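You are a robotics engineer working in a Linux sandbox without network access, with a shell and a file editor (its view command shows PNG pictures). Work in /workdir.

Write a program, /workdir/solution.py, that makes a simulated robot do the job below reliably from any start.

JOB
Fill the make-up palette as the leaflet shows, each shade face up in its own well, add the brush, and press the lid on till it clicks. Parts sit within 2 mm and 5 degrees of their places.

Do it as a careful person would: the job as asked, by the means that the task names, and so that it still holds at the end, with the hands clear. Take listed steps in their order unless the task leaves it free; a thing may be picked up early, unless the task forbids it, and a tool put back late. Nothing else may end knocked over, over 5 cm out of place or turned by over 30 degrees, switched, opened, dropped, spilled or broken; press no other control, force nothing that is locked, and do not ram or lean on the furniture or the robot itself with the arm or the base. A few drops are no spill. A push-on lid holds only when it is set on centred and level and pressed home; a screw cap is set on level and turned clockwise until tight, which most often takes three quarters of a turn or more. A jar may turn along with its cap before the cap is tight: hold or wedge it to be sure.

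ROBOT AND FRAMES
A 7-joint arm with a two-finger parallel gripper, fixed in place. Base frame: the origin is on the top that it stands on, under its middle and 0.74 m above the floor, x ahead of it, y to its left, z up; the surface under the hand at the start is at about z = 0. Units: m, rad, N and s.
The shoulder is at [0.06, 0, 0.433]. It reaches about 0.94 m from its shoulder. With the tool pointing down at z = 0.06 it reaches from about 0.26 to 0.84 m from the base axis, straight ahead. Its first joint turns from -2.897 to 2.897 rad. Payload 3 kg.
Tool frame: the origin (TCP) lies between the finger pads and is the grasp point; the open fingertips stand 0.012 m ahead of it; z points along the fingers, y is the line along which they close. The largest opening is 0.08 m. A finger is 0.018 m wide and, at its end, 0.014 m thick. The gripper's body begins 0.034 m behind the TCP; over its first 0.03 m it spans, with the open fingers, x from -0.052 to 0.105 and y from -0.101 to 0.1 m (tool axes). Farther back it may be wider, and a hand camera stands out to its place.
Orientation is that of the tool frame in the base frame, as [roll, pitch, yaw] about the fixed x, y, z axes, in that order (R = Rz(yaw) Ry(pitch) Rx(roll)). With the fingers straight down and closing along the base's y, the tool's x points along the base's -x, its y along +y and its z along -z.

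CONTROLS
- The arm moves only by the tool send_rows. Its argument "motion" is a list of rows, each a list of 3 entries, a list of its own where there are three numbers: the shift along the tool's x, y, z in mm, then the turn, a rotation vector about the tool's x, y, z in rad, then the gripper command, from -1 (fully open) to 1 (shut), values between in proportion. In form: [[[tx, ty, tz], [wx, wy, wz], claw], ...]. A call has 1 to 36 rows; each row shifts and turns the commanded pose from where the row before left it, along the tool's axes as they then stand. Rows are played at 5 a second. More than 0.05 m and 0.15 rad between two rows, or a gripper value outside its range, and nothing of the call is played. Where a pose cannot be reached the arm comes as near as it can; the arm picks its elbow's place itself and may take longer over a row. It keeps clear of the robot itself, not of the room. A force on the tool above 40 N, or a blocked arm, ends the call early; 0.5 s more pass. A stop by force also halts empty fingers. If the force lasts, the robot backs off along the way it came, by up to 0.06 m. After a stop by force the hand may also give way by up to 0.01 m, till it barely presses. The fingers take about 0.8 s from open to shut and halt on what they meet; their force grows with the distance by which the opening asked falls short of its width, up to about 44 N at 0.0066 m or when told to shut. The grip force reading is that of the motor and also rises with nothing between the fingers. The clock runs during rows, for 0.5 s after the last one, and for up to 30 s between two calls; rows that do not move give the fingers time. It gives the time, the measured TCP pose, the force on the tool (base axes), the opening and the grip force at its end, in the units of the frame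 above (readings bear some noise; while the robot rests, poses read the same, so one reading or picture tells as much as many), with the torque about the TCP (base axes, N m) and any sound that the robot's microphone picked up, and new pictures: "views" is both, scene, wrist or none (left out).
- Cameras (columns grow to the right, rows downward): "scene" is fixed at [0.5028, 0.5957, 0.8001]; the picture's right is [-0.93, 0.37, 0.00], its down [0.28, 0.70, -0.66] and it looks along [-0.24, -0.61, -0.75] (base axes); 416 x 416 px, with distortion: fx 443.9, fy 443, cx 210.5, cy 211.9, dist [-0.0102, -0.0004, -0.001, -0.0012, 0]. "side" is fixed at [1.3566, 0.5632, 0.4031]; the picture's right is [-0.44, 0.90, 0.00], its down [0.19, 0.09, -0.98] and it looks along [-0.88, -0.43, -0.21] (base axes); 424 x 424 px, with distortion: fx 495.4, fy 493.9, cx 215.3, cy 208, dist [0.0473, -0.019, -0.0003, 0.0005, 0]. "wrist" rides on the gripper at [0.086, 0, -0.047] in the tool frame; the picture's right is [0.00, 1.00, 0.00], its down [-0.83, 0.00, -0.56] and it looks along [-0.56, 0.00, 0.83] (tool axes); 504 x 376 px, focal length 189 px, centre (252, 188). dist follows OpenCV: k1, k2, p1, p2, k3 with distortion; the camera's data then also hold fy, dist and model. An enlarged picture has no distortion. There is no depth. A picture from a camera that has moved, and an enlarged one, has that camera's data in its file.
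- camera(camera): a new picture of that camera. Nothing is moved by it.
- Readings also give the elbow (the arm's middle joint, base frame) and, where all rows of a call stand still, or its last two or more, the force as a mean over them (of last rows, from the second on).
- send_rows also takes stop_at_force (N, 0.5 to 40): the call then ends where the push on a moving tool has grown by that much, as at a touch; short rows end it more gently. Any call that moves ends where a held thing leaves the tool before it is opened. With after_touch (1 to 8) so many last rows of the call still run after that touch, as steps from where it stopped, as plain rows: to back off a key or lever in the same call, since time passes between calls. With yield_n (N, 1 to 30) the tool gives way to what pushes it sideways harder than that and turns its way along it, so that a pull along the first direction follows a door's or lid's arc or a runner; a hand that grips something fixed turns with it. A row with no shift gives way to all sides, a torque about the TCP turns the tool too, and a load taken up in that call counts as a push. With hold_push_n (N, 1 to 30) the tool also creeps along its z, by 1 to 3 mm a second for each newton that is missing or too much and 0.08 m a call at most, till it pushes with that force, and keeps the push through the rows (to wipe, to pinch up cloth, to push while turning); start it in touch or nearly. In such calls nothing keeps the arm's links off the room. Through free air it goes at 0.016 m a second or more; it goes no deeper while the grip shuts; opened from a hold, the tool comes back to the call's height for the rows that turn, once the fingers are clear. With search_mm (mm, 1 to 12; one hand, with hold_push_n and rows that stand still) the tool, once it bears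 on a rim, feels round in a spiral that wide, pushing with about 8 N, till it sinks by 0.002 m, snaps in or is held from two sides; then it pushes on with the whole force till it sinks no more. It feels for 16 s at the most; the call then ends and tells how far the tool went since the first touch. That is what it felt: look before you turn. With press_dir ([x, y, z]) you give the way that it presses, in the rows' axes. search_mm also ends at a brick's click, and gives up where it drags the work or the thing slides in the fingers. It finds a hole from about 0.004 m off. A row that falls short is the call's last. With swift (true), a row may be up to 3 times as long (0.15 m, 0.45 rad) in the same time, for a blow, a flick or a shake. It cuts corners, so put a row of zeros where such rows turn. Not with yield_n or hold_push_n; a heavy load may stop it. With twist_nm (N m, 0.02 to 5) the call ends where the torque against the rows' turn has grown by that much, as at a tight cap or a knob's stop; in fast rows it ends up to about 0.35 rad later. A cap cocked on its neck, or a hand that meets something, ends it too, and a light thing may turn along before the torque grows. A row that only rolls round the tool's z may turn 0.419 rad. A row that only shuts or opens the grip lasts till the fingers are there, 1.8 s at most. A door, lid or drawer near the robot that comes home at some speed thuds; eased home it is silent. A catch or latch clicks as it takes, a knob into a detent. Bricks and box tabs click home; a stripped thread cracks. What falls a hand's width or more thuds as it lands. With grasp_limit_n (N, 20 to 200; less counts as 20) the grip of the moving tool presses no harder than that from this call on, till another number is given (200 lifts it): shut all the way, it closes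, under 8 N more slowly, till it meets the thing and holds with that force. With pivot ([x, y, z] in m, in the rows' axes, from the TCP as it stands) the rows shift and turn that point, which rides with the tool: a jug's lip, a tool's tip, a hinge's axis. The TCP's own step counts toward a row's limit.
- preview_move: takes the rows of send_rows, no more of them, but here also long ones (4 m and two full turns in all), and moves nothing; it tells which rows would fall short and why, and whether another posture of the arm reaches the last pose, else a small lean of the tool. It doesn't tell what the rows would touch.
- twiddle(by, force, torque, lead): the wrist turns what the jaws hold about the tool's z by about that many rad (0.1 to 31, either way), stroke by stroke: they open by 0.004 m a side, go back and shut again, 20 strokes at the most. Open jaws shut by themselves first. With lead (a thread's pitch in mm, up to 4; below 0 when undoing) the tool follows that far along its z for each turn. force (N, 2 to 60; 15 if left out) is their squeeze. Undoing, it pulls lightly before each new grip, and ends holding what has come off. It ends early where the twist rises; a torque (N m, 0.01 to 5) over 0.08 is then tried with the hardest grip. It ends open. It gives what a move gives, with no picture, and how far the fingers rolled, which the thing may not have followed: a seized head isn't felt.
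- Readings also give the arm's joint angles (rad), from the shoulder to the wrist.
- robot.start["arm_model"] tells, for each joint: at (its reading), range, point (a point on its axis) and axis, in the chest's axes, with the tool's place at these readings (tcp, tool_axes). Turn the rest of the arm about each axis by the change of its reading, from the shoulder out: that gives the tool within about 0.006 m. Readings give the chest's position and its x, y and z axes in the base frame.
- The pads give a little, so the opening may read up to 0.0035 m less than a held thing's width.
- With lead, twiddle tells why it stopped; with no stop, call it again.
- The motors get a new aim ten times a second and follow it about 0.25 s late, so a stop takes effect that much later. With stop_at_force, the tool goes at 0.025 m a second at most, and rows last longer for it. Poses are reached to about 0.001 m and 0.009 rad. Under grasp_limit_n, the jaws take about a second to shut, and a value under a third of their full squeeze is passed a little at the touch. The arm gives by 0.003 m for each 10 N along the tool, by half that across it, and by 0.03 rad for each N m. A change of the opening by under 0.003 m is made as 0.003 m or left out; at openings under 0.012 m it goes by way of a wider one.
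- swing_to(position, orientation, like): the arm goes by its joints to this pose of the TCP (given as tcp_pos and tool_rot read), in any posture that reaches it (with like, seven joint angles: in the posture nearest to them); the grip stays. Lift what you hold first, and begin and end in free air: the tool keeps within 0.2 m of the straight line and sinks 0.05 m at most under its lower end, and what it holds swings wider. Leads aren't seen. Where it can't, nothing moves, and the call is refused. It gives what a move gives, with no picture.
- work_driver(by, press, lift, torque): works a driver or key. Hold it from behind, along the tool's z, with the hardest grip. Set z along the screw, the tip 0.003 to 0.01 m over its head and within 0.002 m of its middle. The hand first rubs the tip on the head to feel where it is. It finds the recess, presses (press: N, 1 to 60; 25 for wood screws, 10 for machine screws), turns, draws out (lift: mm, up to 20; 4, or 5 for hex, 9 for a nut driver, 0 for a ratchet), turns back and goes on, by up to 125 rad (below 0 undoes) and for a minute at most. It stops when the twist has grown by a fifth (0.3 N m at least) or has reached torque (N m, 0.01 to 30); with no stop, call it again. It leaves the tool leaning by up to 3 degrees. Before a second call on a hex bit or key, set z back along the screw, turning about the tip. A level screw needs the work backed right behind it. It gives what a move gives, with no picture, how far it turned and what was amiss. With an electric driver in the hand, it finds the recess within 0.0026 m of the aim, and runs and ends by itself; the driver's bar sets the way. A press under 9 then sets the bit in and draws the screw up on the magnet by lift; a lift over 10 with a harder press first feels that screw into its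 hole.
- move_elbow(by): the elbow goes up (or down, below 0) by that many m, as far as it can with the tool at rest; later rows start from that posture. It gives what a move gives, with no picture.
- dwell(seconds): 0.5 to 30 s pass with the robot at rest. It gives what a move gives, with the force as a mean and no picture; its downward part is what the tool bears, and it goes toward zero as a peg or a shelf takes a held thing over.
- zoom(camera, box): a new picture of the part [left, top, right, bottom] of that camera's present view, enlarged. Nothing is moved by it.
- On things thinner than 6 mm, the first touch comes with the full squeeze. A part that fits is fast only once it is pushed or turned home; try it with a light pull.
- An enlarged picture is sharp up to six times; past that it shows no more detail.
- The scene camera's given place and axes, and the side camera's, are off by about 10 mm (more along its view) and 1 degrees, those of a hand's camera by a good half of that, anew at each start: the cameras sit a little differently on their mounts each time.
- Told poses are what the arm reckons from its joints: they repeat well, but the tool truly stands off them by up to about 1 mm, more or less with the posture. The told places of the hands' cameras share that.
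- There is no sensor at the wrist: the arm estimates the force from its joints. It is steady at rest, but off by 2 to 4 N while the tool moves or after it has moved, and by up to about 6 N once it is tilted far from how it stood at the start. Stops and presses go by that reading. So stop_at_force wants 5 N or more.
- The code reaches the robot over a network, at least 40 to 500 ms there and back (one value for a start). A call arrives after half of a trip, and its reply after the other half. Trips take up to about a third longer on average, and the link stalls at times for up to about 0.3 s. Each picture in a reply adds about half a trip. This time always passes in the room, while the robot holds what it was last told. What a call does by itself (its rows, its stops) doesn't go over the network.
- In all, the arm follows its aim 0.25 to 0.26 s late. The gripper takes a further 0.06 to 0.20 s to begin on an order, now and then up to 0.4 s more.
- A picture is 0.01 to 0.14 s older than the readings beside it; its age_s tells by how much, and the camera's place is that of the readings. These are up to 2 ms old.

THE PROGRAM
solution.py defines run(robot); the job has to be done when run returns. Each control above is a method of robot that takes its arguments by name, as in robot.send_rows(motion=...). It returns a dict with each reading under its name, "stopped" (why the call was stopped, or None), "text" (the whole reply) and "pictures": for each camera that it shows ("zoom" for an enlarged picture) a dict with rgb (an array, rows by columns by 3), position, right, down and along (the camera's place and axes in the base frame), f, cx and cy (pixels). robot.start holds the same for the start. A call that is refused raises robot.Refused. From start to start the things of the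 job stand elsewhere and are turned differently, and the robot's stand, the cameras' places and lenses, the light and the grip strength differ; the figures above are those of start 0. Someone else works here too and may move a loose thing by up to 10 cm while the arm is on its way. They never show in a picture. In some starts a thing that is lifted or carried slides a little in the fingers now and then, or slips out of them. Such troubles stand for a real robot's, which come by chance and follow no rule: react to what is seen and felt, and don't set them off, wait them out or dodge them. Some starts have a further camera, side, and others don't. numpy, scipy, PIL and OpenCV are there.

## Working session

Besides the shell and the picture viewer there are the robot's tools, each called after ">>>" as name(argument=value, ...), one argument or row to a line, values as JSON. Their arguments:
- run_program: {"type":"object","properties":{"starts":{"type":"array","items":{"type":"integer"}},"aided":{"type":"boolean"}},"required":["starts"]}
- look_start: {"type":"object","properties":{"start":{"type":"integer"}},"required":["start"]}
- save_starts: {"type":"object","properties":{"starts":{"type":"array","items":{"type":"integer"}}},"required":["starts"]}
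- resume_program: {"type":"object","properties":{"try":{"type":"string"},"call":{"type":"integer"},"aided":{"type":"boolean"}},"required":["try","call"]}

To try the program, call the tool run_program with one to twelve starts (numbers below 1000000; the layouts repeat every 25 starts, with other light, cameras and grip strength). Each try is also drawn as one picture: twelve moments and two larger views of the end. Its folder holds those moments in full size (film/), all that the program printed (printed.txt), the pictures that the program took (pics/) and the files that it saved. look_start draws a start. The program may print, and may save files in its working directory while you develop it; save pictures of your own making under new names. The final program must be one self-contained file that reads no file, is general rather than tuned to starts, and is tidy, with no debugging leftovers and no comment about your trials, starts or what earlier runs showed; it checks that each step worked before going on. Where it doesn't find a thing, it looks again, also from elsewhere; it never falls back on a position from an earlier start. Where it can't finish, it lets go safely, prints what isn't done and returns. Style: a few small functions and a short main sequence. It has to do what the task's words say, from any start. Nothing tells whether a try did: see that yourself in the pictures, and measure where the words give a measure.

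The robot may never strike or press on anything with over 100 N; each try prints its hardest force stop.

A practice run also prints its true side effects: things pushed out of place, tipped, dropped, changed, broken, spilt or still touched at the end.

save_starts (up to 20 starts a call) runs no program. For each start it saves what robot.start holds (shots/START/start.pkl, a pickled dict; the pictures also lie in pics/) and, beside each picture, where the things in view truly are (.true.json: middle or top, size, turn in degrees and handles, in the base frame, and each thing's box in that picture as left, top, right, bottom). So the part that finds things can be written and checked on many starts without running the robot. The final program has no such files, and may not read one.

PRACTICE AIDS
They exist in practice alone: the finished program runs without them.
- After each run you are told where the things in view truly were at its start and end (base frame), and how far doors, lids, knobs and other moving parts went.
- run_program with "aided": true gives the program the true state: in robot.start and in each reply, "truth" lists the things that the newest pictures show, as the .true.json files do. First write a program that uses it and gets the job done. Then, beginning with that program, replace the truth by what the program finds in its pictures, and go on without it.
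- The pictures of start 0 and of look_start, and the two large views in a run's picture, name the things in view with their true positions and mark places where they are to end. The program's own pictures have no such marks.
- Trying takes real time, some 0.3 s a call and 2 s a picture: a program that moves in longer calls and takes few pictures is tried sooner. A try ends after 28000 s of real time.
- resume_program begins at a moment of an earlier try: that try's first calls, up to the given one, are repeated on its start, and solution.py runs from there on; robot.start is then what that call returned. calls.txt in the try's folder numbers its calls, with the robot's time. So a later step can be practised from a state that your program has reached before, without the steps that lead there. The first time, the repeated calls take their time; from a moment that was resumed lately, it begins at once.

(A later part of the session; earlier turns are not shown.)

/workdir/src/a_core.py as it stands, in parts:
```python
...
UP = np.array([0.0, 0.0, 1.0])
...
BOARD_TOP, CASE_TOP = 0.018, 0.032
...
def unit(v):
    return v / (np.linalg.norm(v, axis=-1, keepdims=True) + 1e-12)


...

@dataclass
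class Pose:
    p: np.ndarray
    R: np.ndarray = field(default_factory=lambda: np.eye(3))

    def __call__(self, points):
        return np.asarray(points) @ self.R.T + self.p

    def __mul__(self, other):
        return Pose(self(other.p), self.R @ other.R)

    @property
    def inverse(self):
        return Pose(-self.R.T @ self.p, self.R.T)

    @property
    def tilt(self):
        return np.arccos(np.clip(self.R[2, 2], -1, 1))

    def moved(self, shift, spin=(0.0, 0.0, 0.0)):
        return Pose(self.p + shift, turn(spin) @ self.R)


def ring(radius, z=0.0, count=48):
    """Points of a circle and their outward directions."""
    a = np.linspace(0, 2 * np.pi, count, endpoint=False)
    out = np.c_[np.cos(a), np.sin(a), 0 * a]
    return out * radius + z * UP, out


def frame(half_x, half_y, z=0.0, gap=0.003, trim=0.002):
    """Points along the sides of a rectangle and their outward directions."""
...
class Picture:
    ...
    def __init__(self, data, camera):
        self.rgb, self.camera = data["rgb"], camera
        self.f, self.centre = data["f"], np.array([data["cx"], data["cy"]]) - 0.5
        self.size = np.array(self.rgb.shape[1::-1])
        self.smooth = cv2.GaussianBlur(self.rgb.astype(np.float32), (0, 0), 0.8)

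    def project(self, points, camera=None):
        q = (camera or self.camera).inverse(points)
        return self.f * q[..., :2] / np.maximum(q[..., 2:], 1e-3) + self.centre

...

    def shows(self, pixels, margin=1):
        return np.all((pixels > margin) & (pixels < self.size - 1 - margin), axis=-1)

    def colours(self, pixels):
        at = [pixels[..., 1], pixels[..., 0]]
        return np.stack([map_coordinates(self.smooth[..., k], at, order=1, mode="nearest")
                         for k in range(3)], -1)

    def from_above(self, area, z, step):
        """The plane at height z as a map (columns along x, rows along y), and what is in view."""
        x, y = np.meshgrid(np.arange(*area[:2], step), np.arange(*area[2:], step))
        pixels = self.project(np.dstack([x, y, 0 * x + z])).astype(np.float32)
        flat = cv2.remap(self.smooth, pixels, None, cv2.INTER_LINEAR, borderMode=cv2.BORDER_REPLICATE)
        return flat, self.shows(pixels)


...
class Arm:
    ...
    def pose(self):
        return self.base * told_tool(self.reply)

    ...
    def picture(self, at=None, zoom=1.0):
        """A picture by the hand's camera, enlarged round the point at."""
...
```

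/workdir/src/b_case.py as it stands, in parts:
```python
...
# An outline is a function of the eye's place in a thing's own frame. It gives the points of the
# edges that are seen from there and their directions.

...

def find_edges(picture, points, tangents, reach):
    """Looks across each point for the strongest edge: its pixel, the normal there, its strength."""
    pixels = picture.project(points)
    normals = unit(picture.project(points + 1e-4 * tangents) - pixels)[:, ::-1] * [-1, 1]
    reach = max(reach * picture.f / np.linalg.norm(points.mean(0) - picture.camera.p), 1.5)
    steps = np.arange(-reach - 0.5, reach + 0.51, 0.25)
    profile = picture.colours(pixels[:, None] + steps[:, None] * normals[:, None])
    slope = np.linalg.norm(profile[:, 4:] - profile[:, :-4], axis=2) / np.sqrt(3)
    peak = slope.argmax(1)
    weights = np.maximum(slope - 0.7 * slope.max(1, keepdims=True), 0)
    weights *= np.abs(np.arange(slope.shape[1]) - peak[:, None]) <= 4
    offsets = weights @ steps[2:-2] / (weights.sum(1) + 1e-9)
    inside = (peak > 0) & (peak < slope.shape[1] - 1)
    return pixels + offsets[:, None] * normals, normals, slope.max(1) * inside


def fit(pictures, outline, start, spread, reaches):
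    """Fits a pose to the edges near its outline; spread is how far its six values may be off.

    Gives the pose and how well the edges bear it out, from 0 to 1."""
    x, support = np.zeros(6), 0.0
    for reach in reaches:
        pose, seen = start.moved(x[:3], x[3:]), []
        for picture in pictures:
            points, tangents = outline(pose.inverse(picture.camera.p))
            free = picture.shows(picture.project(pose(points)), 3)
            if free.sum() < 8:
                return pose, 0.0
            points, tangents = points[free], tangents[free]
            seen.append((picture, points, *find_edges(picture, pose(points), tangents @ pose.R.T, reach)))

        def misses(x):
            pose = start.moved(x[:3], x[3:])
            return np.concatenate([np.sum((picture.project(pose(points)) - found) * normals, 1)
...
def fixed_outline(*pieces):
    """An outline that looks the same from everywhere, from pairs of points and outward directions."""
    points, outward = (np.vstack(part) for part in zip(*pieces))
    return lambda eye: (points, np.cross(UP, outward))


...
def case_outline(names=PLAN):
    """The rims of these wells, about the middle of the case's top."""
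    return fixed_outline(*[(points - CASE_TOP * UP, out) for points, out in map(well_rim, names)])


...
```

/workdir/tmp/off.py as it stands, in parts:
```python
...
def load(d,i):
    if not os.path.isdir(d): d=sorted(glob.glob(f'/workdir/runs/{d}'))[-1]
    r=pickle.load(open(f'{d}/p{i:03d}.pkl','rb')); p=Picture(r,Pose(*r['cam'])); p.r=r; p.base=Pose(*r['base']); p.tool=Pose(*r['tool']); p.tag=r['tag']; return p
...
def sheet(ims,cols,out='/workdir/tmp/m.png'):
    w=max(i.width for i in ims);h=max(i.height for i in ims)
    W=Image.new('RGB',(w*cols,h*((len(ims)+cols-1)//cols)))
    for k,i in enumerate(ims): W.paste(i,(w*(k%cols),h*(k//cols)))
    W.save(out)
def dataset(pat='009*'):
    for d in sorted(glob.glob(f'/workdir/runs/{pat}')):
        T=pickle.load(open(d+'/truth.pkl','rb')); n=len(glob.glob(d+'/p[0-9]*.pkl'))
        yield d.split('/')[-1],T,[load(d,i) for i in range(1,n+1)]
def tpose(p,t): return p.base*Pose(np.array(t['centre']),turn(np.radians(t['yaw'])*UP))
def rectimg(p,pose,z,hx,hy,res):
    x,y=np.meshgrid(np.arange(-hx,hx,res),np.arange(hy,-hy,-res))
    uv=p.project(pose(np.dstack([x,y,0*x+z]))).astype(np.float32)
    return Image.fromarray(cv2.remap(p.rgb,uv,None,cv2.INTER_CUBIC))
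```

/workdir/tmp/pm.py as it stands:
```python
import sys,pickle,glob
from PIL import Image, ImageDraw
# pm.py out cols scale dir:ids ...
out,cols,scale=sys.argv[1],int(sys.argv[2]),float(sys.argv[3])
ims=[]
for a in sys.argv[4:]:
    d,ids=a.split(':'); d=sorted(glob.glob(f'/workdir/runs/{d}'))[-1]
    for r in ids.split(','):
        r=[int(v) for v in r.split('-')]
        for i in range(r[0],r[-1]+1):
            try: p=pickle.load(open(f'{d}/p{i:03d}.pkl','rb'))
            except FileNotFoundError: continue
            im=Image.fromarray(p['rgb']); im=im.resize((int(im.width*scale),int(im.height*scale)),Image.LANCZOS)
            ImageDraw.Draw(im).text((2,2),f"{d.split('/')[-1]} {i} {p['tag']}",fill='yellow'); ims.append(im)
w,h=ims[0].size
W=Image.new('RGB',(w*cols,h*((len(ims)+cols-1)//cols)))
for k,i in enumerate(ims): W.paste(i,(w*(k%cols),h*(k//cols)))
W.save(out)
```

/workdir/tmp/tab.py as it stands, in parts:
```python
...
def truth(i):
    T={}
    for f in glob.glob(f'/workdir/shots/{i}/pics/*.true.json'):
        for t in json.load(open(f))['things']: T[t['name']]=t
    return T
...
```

View /workdir/tmp/m.png

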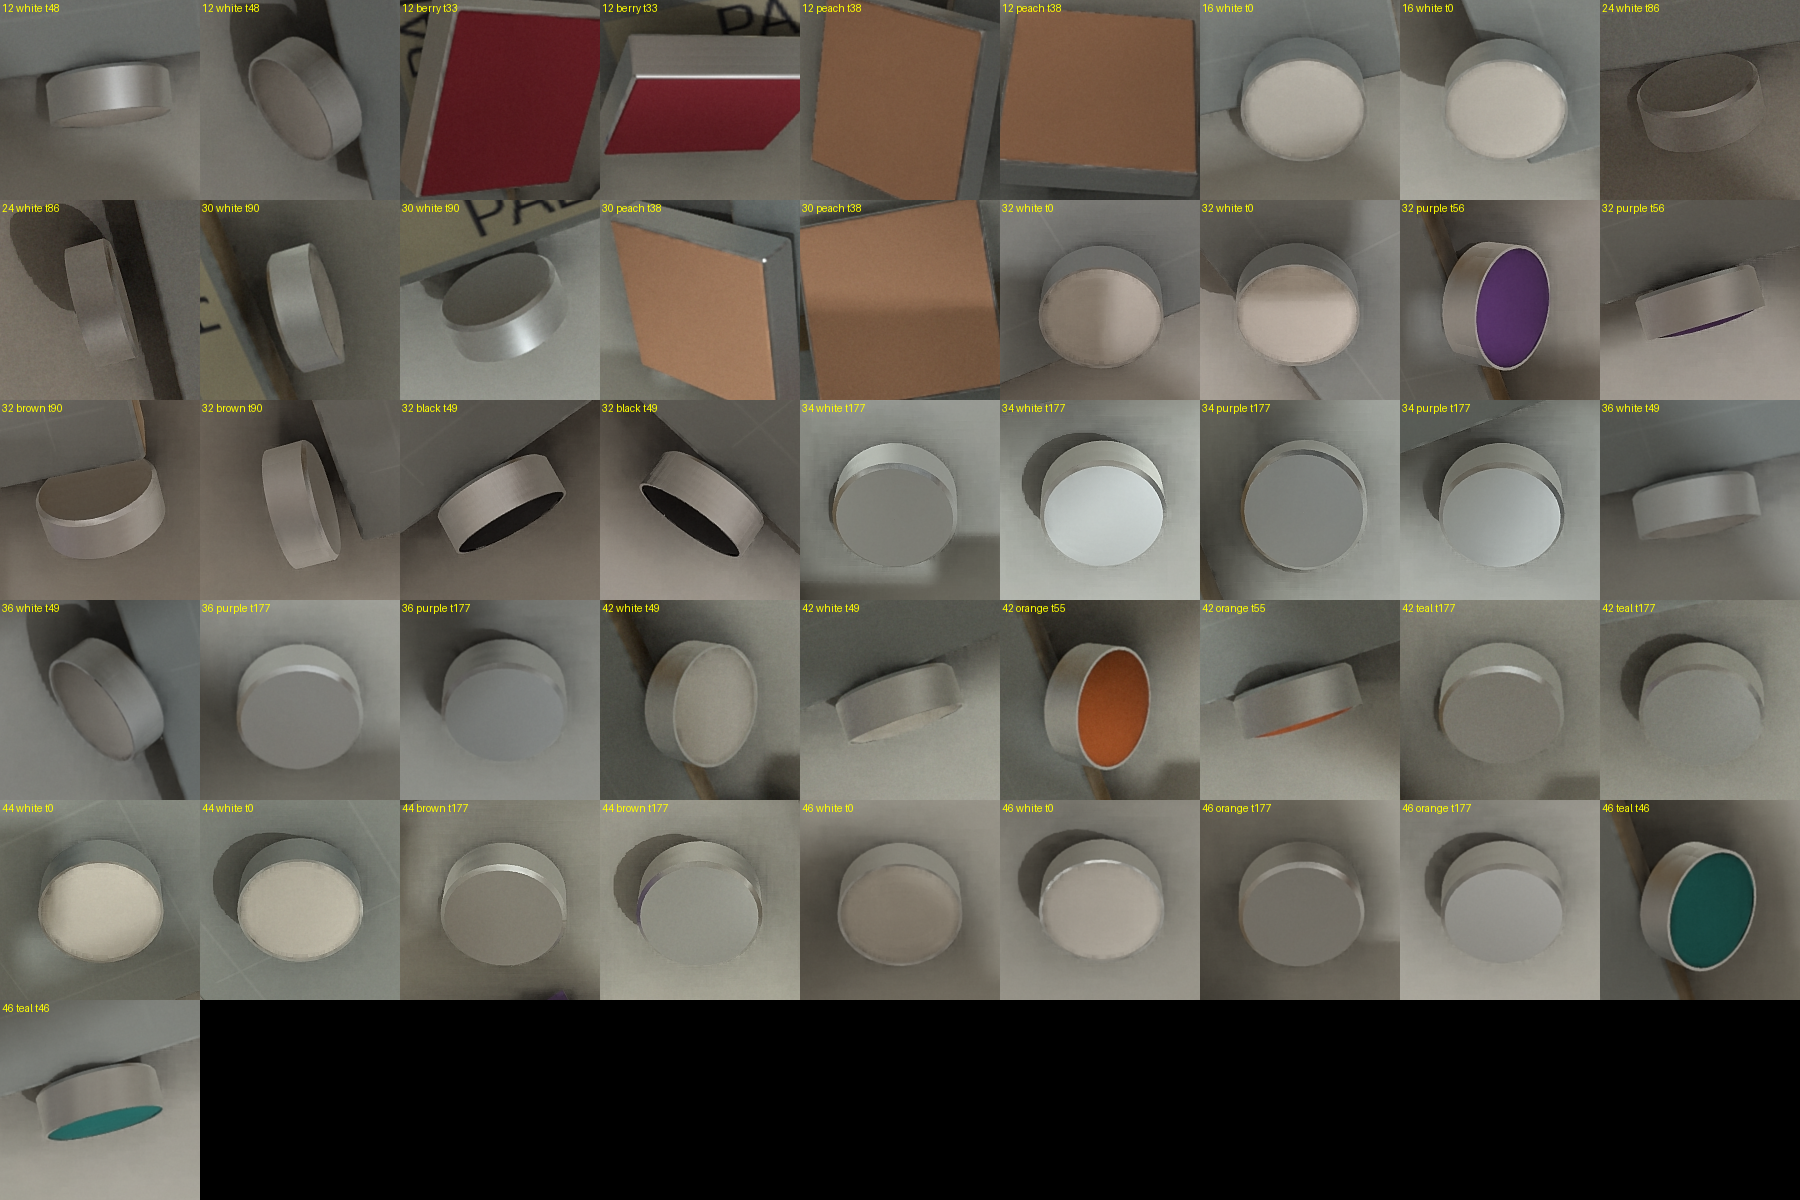

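```bash
cd /workdir && python3 - <<'E'
import re
s=open('src/a_core.py').read()
s=s.replace('''def ring(radius, z=0.0, count=48):''','''@dataclass
class Solid:
    """A box, or a cylinder about its z, with these half sizes."""
    pose: Pose
    half: np.ndarray
    round: bool = False

    def distance(self, points):
        q = np.abs(self.pose.inverse(points))
        if self.round:
            q = np.stack([np.hypot(q[..., 0], q[..., 1]), 0 * q[..., 1], q[..., 2]], -1)
        q = q - self.half
        return np.linalg.norm(np.maximum(q, 0), axis=-1) + np.minimum(q.max(-1), 0)

    def hides(self, points, eye):
        start = self.pose.inverse(eye)
        ray = self.pose.inverse(points) - start + 1e-12
        a, b = (-self.half - start) / ray, (self.half - start) / ray
        return np.maximum(np.minimum(a, b).max(-1), 0) < np.minimum(np.maximum(a, b).min(-1), 1)


def box(x, y, z, frame=Pose(np.zeros(3))):
    """The solid that spans these ranges in a frame."""
    ranges = np.sort([x, y, z])
    return Solid(frame * Pose(ranges.mean(1)), np.ptp(ranges, axis=1) / 2)


def ring(radius, z=0.0, count=48):''')
s=s.replace('''        self.smooth = cv2.GaussianBlur(self.rgb.astype(np.float32), (0, 0), 0.8)
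''','''        self.smooth = cv2.GaussianBlur(self.rgb.astype(np.float32), (0, 0), 0.8)
        self.in_the_way = []
''')
s=s.replace('''    def shows(self, pixels, margin=1):
        return np.all((pixels > margin) & (pixels < self.size - 1 - margin), axis=-1)
''','''    def shows(self, points, margin=3):
        pixels = self.project(points)
        seen = np.all((pixels > margin) & (pixels < self.size - 1 - margin), axis=-1)
        for solid in self.in_the_way:
            seen &= ~solid.hides(points, self.camera.p)
        return seen
''')
s=s.replace('''        pixels = self.project(np.dstack([x, y, 0 * x + z])).astype(np.float32)
        flat = cv2.remap(self.smooth, pixels, None, cv2.INTER_LINEAR, borderMode=cv2.BORDER_REPLICATE)
        return flat, self.shows(pixels)''','''        points = np.dstack([x, y, 0 * x + z])
        pixels = self.project(points).astype(np.float32)
        flat = cv2.remap(self.smooth, pixels, None, cv2.INTER_LINEAR, borderMode=cv2.BORDER_REPLICATE)
        return flat, self.shows(points)''')
open('src/a_core.py','w').write(s)
s=open('src/b_case.py').read()
s=s.replace("free = picture.shows(picture.project(pose(points)), 3)","free = picture.shows(pose(points))")
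open('src/b_case.py','w').write(s)
E
python3 tmp/pm.py tmp/m.png 3 1.1 009_start16:6-8 009_start16:22-27 009_start24:23-27; python3 - <<'E'
import pickle
T=pickle.load(open('/workdir/runs/009_start16/truth.pkl','rb'))
for k,v in T.items(): print(v)
E
```

```text
{'name': 'white eyeshadow pan', 'centre': [0.663, -0.162, 0.024], 'size': [0.03, 0.03, 0.012], 'yaw': -118.0, 'tilt': 0, 'foot_top_z': [0.018, 0.03]}
{'name': 'gold eyeshadow pan', 'centre': [0.183, -0.406, 0.024], 'size': [0.03, 0.03, 0.012], 'yaw': 41.0, 'tilt': 0, 'foot_top_z': [0.018, 0.03]}
{'name': 'orange eyeshadow pan', 'centre': [0.623, -0.242, 0.024], 'size': [0.03, 0.03, 0.012], 'yaw': -157.0, 'tilt': 0, 'foot_top_z': [0.018, 0.03]}
{'name': 'pink eyeshadow pan', 'centre': [0.532, -0.312, 0.024], 'size': [0.03, 0.03, 0.012], 'yaw': 114.0, 'tilt': 0, 'foot_top_z': [0.018, 0.03]}
{'name': 'purple eyeshadow pan', 'centre': [0.518, -0.137, 0.024], 'size': [0.03, 0.03, 0.012], 'yaw': -141.0, 'tilt': 0, 'foot_top_z': [0.018, 0.03]}
{'name': 'brown eyeshadow pan', 'centre': [0.578, -0.103, 0.006], 'size': [0.03, 0.03, 0.012], 'yaw': 64.0, 'tilt': 0, 'foot_top_z': [0.0, 0.012]}
{'name': 'teal eyeshadow pan', 'centre': [0.42, -0.094, 0.006], 'size': [0.03, 0.03, 0.012], 'yaw': 127.0, 'tilt': 0, 'foot_top_z': [0.0, 0.012]}
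{'name': 'blue eyeshadow pan', 'centre': [0.629, -0.104, 0.006], 'size': [0.03, 0.03, 0.012], 'yaw': -85.0, 'tilt': 0, 'foot_top_z': [0.0, 0.012]}
{'name': 'black eyeshadow pan', 'centre': [0.602, -0.392, 0.024], 'size': [0.03, 0.03, 0.012], 'yaw': 95.0, 'tilt': 0, 'foot_top_z': [0.018, 0.03]}
{'name': 'berry blusher pan', 'centre': [0.03, -0.191, 0.023], 'size': [0.046, 0.046, 0.01], 'yaw': 178.0, 'tilt': 0, 'foot_top_z': [0.018, 0.029]}
{'name': 'peach blusher pan', 'centre': [0.11, -0.191, 0.023], 'size': [0.046, 0.046, 0.01], 'yaw': -179.0, 'tilt': 0, 'foot_top_z': [0.018, 0.029]}
{'name': 'small eyeshadow brush', 'centre': [0.49, -0.397, 0.024], 'size': [0.111, 0.012, 0.012], 'yaw': -170.0, 'tilt': 0, 'foot_top_z': [0.018, 0.03]}
{'name': 'clear palette lid', 'centre': [-0.008, -0.436, 0.033], 'size': [0.233, 0.147, 0.036], 'yaw': 87.0, 'tilt': 6, 'foot_top_z': [0.0, 0.066]}
{'name': 'palette leaflet', 'centre': [0.3, -0.591, 0.133], 'size': [0.42, 0.193, 0.265], 'yaw': 180.0, 'tilt': 0, 'foot_top_z': [0.0, 0.265]}
{'name': 'empty palette case', 'centre': [0.3, -0.266, 0.025], 'size': [0.234, 0.148, 0.014], 'yaw': 180.0, 'tilt': 0, 'foot_top_z': [0.018, 0.032]}
{'name': 'palette work board', 'centre': [0.3, -0.306, 0.013], 'size': [0.73, 0.34, 0.026], 'yaw': 180.0, 'tilt': 0, 'foot_top_z': [0.0, 0.026]}
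{'name': 'purple pyjama shorts', 'centre': [0.886, -0.24, 0.034], 'corners': [[0.991, -0.295, 0.001], [0.96, -0.147, 0.034], [0.737, -0.202, 0.002], [0.762, -0.321, 0.003]], 'top_z': 0.115, 'own_corners': [[0.896, -0.194, 0.001], [0.767, -0.203, 0.001], [0.767, -0.308, 0.006], [0.916, -0.333, 0.002]], 'lies_open': 0.18, 'neck': [0.81, -0.26, 0.001]}
```

View /workdir/tmp/m.png

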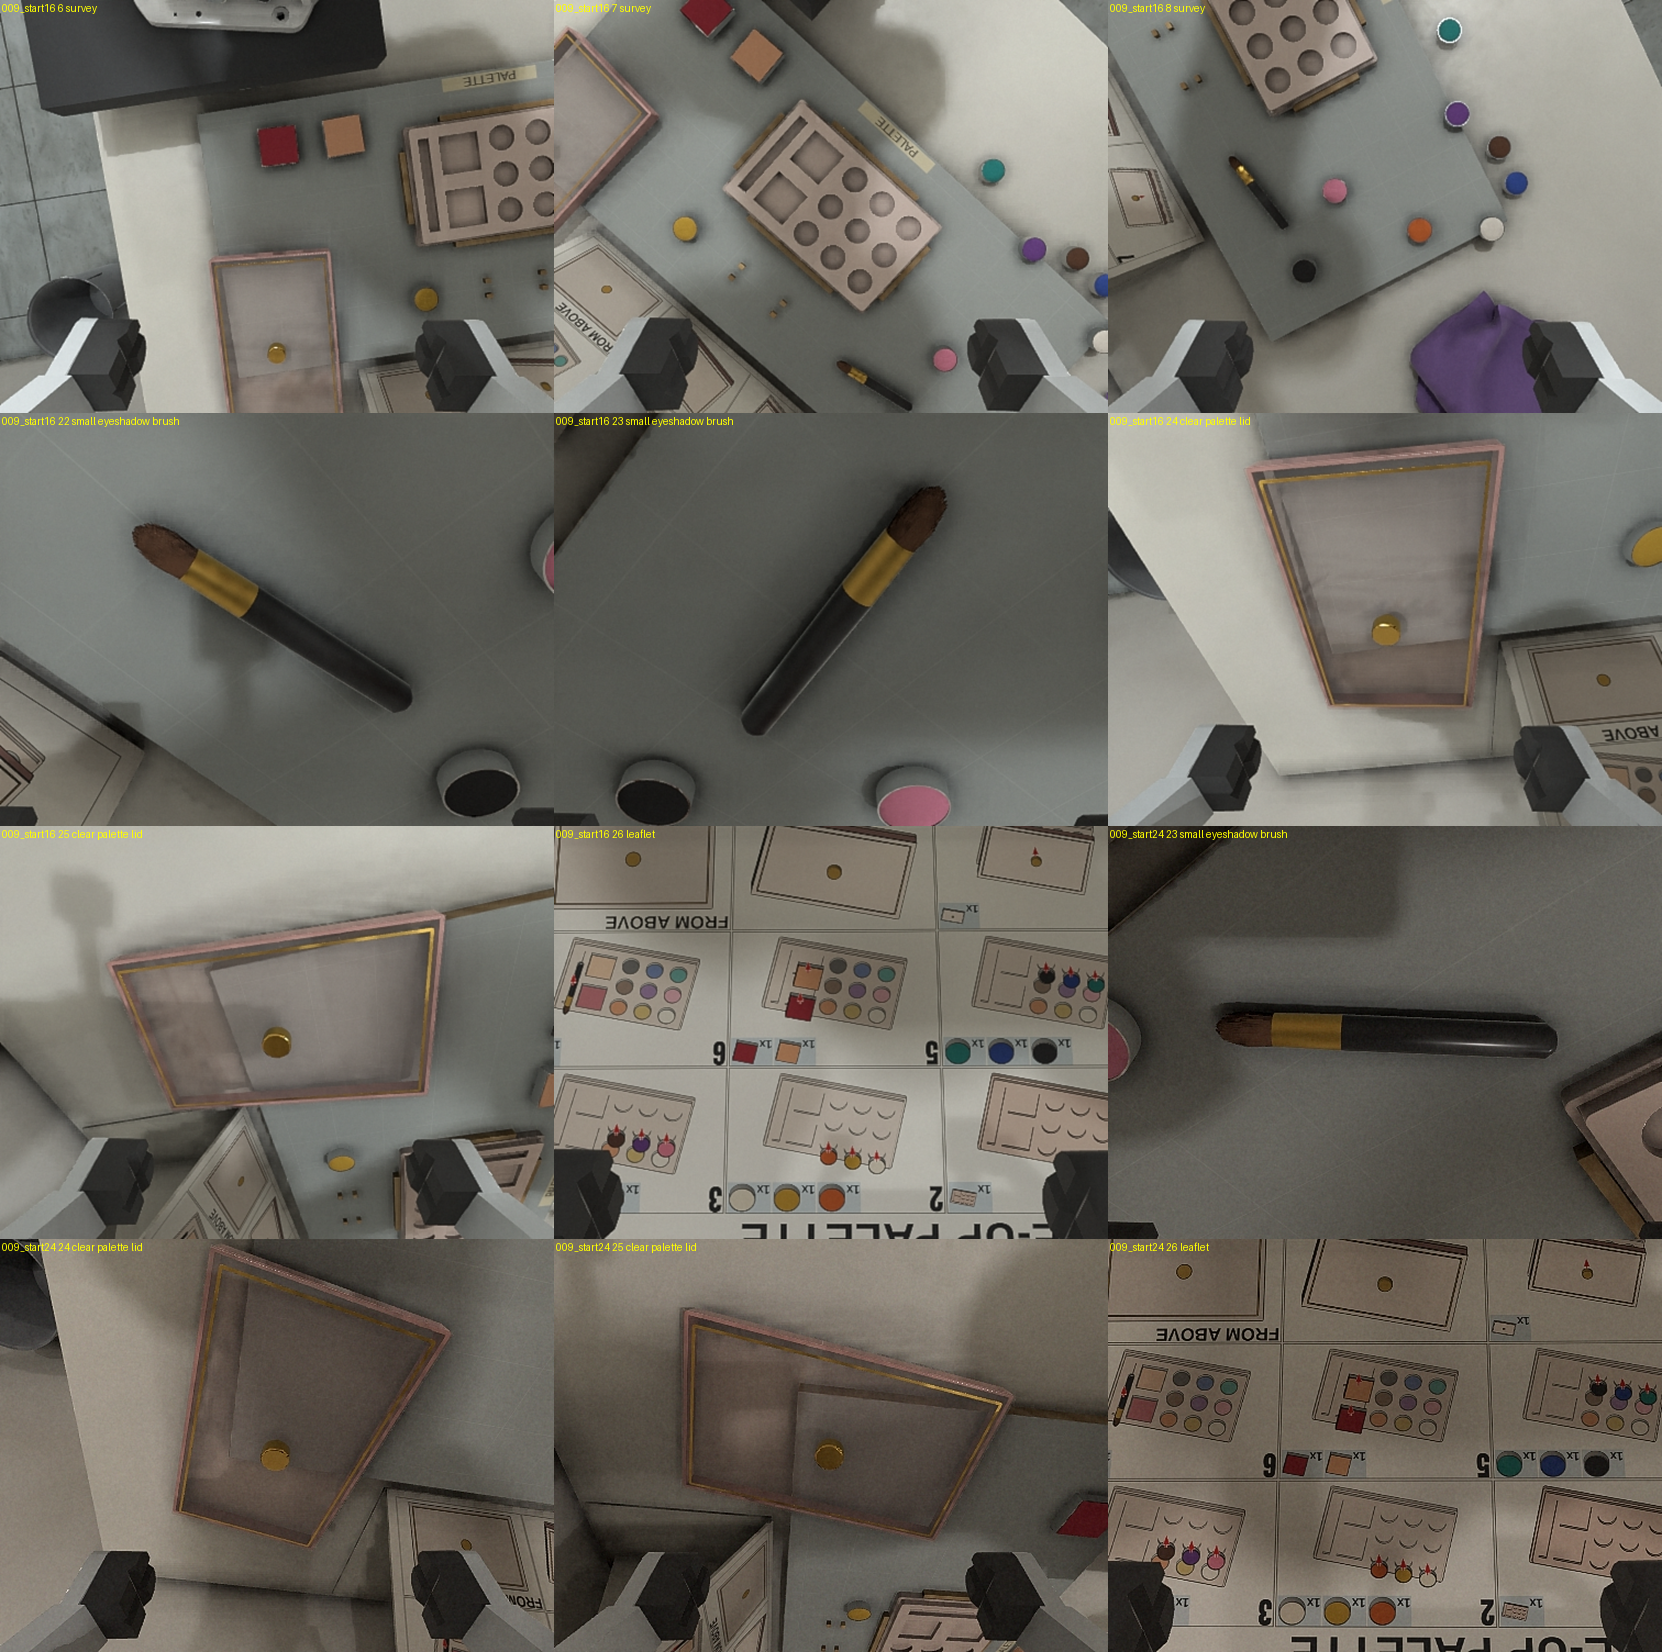

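```bash
cd /workdir && cat > tmp/g1.py <<'E'
exec(open('/workdir/tmp/off.py').read())
ims=[]
for name,T,P in dataset():
    if name[-2:] not in ('16','34','44','46','30'): continue
    for p in P:
        if 'brush' in p.tag:
            t=tpose(p,T[p.tag]); im=rectimg(p,t,0,0.07,0.015,0.0002); D=ImageDraw.Draw(im)
            for x in range(-60,61,10): D.line([350+x*5,0,350+x*5,12 if x else 25],fill='yellow')
            for y in (-6,6): D.line([0,75+y*5,30,75+y*5],fill='yellow')
            ims.append(im)
sheet(ims,2)
ims=[]
for name,T,P in dataset():
    if name[-2:] not in ('44','46'): continue
    for p in P:
        if 'lid' in p.tag:
            t=tpose(p,T[p.tag]); im=rectimg(p,t,0.002,0.13,0.09,0.0003); D=ImageDraw.Draw(im)
            for hx,hy in ((116.5,73.5),):
                for sx in (-1,1):
                    for sy in (-1,1):
                        u,v=433+sx*hx/.3,300+sy*hy/.3; D.line([u-6,v,u+6,v],fill='cyan'); D.line([u,v-6,u,v+6],fill='cyan')
            ims.append(im)
sheet(ims,2,'/workdir/tmp/m2.png')
E
python3 tmp/g1.py
```

```text
(no output)
```

View /workdir/tmp/m.png

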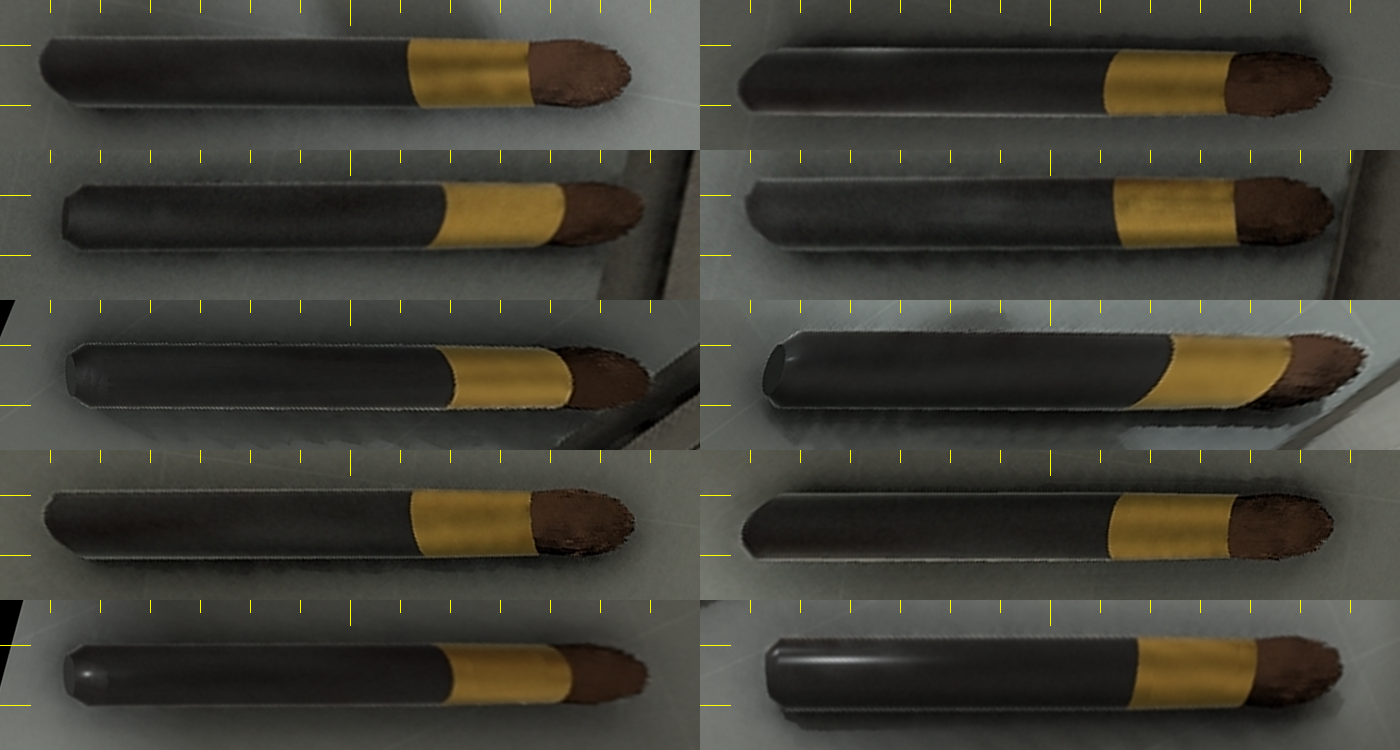

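View /workdir/tmp/m2.png

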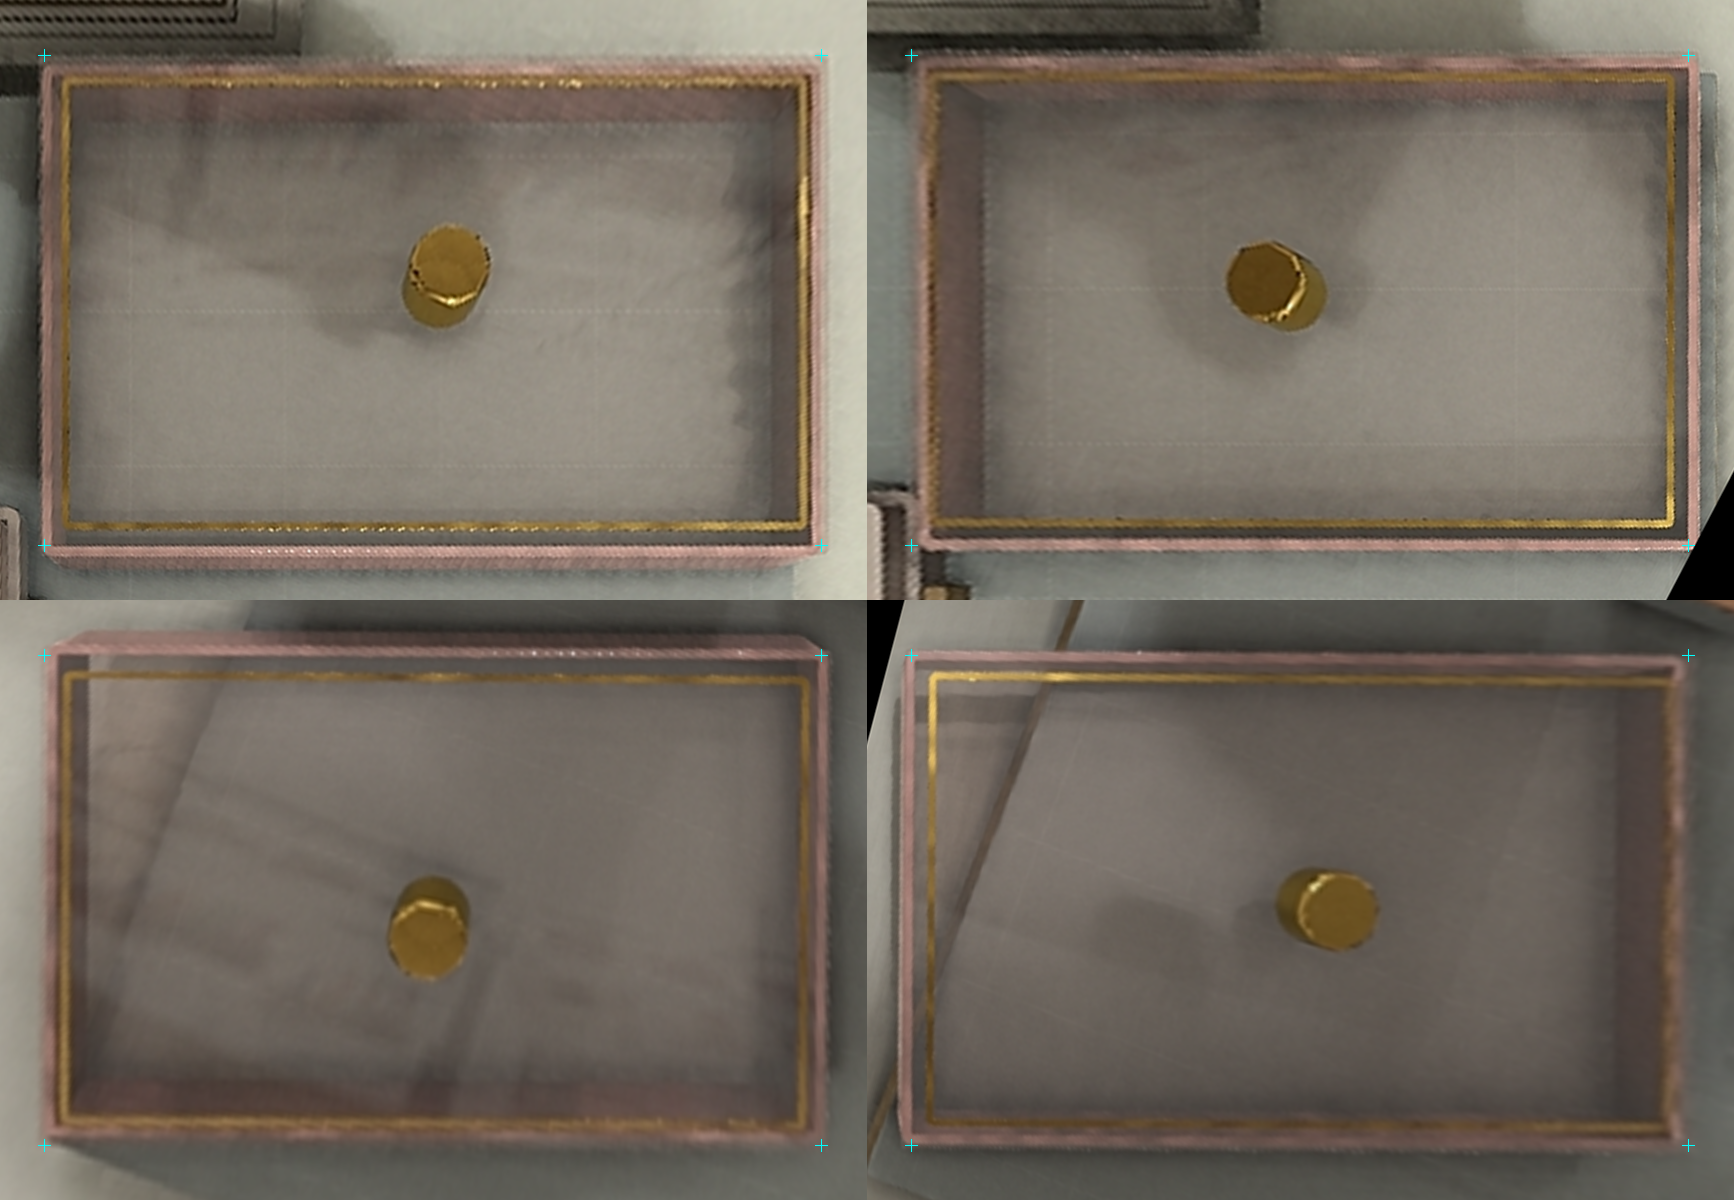

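```bash
cd /workdir && python3 - <<'E'
s=open('src/b_case.py').read()
old=s[s.index('def find_edges'):s.index('def fit(')]
new='''def find_edges(picture, points, tangents, reach):
    """Looks across each point, from its plain side on, for the first strong edge.

    Gives its pixel, the normal there and its strength."""
    pixels = picture.project(points)
    normals = unit(picture.project(points + 1e-4 * tangents) - pixels)[:, ::-1] * [-1, 1]
    reach = max(reach * picture.f / np.linalg.norm(points.mean(0) - picture.camera.p), 1.5)
    steps = np.arange(-reach - 0.5, reach + 0.51, 0.25)
    profile = picture.colours(pixels[:, None] + steps[:, None] * normals[:, None])
    slope = np.linalg.norm(profile[:, 4:] - profile[:, :-4], axis=2) / np.sqrt(profile.shape[2])
    before, middle, after = slope[:, :-2], slope[:, 1:-1], slope[:, 2:]
    peaks = (middle > before) & (middle >= after) & (middle > 0.5 * slope.max(1, keepdims=True))
    first = np.arange(len(points)), peaks.argmax(1)
    shift = 0.5 * (after - before)[first] / np.maximum((2 * middle - before - after)[first], 1e-6)
    offsets = steps[3:][first[1]] + 0.25 * np.clip(shift, -0.5, 0.5)
    return pixels + offsets[:, None] * normals, normals, middle[first] * peaks.any(1)


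'''
s=s.replace(old,new)
s=s.replace('''    """An outline that looks the same from everywhere, from pairs of points and outward directions."""''',
'''    """An outline that looks the same from everywhere, from points and the ways off their plain sides."""''')
s=s.replace("(points - CASE_TOP * UP, out) for points, out in map(well_rim, names)","(points - CASE_TOP * UP, -out) for points, out in map(well_rim, names)")
s=s.replace('''# edges that are seen from there and their directions.''','''# edges that are seen from there and their directions, with the plainer side of each on its left.''')
open('src/b_case.py','w').write(s)
s=open('src/a_core.py').read()
s=s.replace('''                         for k in range(3)], -1)''','''                         for k in range(self.smooth.shape[2])], -1)''')
open('src/a_core.py','w').write(s)
E
cat > src/c_parts.py <<'E'
# ---------------------------------------------------------------- the parts

def pan_outline(face, bottom, wall, loop):
    """The outline of a pan; each of its three edges is a size for loop and a height."""
    face, bottom, (foot, out), (top, _) = loop(*face), loop(*bottom), loop(*wall), loop(wall[0], face[1])

    def outline(eye):
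        facing = np.sum((eye - foot) * out, 1) > 0
        along = np.cross(UP, out[facing])
        if eye[2] > 0:
            pieces = [(face[0], np.cross(UP, face[1])), (foot[facing], along)]
        else:
            pieces = [(bottom[0], np.cross(bottom[1], UP)), (foot[facing], along), (top[facing], -along)]
        if loop is ring:
            for sign in (-1, 1):
                last = np.flatnonzero(facing & ~np.roll(facing, sign))
                pieces += [(foot[last] * t + top[last] * (1 - t), np.tile(-sign * UP, (len(last), 1)))
                           for t in (0.2, 0.4, 0.6, 0.8)]
        return tuple(np.vstack(part) for part in zip(*pieces))
    return outline


def square(half, z):
    return frame(half, half, z)


def brush_outline(eye):
    """The brush's two sides, the ends of its ferrule and its own two ends."""
    axis, toward = np.eye(3)[0], unit(eye * [0, 1, 1])
    side = np.cross(toward, axis)
    pieces = [(x * axis + sign * 0.006 * side, -sign * axis)
              for x in np.arange(-0.052, 0.025, 0.004) for sign in (-1, 1)]
    for x, radius in ((0.0158, 0.006), (0.0398, 0.0055)):
        pieces += [(x * axis + radius * (np.cos(a) * toward + np.sin(a) * side),
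                    np.cos(a) * side - np.sin(a) * toward) for a in np.linspace(-0.9, 0.9, 7)]
    pieces += [(sign * 0.0575 * axis + y * side, sign * side) for sign in (-1, 1) for y in (-0.001, 0.001)]
    return tuple(np.array(part) for part in zip(*pieces))


def lid_outline():
    """Both edges of the lid's gold line, about the middle of its knob."""
    inner, outer = (frame(0.1105 + d, 0.0667 + d, -0.008, gap=0.006, trim=0.004) for d in (-0.0012, 0.0012))
    return fixed_outline(inner, (outer[0], -outer[1]))


PAN = pan_outline((0.0146, 0.006), (0.0138, -0.006), (0.015, -0.0048), ring)
BLUSHER = pan_outline((0.0229, 0.0052), (0.022, -0.0052), (0.023, -0.004), square)
E
cat > tmp/t1.py <<'E'
exec(open('/workdir/tmp/off.py').read())
res={}
for name,T,P in dataset():
    for tag in T:
        ps=[p for p in P if p.tag==tag]
        if not ps or 'pan' not in tag or T[tag]['tilt']>3: continue
        t=tpose(ps[0],T[tag]); o=BLUSHER if 'blusher' in tag else PAN
        for p in ps:
            pose,sup=fit([p],o,t,[0.01]*3+[0.01,0.01,0.1 if 'blusher' in tag else 1e-4],(0.003,0.002,0.001,0.0006,0.0006))
            e=p.camera.R.T@(pose.p-t.p)*1e3
            res.setdefault(tag,[]).append([*e,sup])
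for k,v in res.items():
    v=np.array(v); print(k,len(v),np.median(v,0).round(2),v.std(0).round(2),v[:,2].round(1),v[:,3].min().round(2))
E
python3 tmp/t1.py
```

```text
gold eyeshadow pan 10 [ 0.01 -0.12 -0.4   0.76] [0.83 0.45 0.19 0.03] [-0.5 -0.7 -0.3 -0.1 -0.6 -0.5 -0.2 -0.3 -0.5 -0.2] 0.71
orange eyeshadow pan 8 [-0.37  0.13 -0.3   0.78] [1.07 0.97 4.82 0.25] [ 0.  -0.9 -0.9 -0.6 -0.8  0.2  0.  14.1] 0.01
pink eyeshadow pan 10 [-0.34 -0.1   0.22  0.64] [0.96 0.64 1.22 0.06] [ 2.4  0.5 -0.8 -1.  -1.   0.2  0.2 -0.4  0.4  2.7] 0.47
purple eyeshadow pan 7 [ 0.27 -0.08 -0.26  0.79] [0.65 0.62 0.2  0.01] [-0.3 -0.5 -0.2 -0.3  0.1 -0.3  0. ] 0.78
brown eyeshadow pan 8 [-0.11  0.22  0.03  0.81] [0.96 0.57 0.3  0.01] [-0.1 -0.3 -0.4  0.3  0.   0.3  0.5  0. ] 0.78
teal eyeshadow pan 8 [-0.2  -0.06 -0.42  0.79] [1.07 0.57 0.26 0.03] [-0.1 -0.2 -0.5 -0.6 -1.  -0.3 -0.3 -0.6] 0.71
blue eyeshadow pan 10 [-0.03  0.41 -0.26  0.81] [0.94 0.67 0.45 0.08] [-0.5 -0.6 -0.2  0.6 -0.9 -0.3  0.   0.5 -0.3  0.3] 0.75
black eyeshadow pan 9 [0.14 0.2  0.04 0.79] [0.92 0.59 0.41 0.03] [-0.3 -0.3 -0.4  0.   0.7  0.3  0.5 -0.6  0.2] 0.7
white eyeshadow pan 8 [-0.21 -0.33 -0.6   0.58] [0.79 0.54 2.6  0.06] [-3.6  3.2 -3.1  0.3 -1.5  2.3 -3.8  1.4] 0.46
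berry blusher pan 9 [-0.02  0.65 -0.03  0.72] [0.61 0.28 0.75 0.1 ] [-0.   0.3  0.4 -1.  -0.4 -0.  -0.4  1.8 -0.1] 0.46
peach blusher pan 16 [-0.15  0.68  0.14  0.62] [0.61 0.54 1.5  0.13] [ 0.2 -1.6  0.4  0.4  0.6 -4.2  0.8  1.  -2.1 -1.2  1.  -2.2  0.1 -0.3
 -0.4  1.9] 0.51
```

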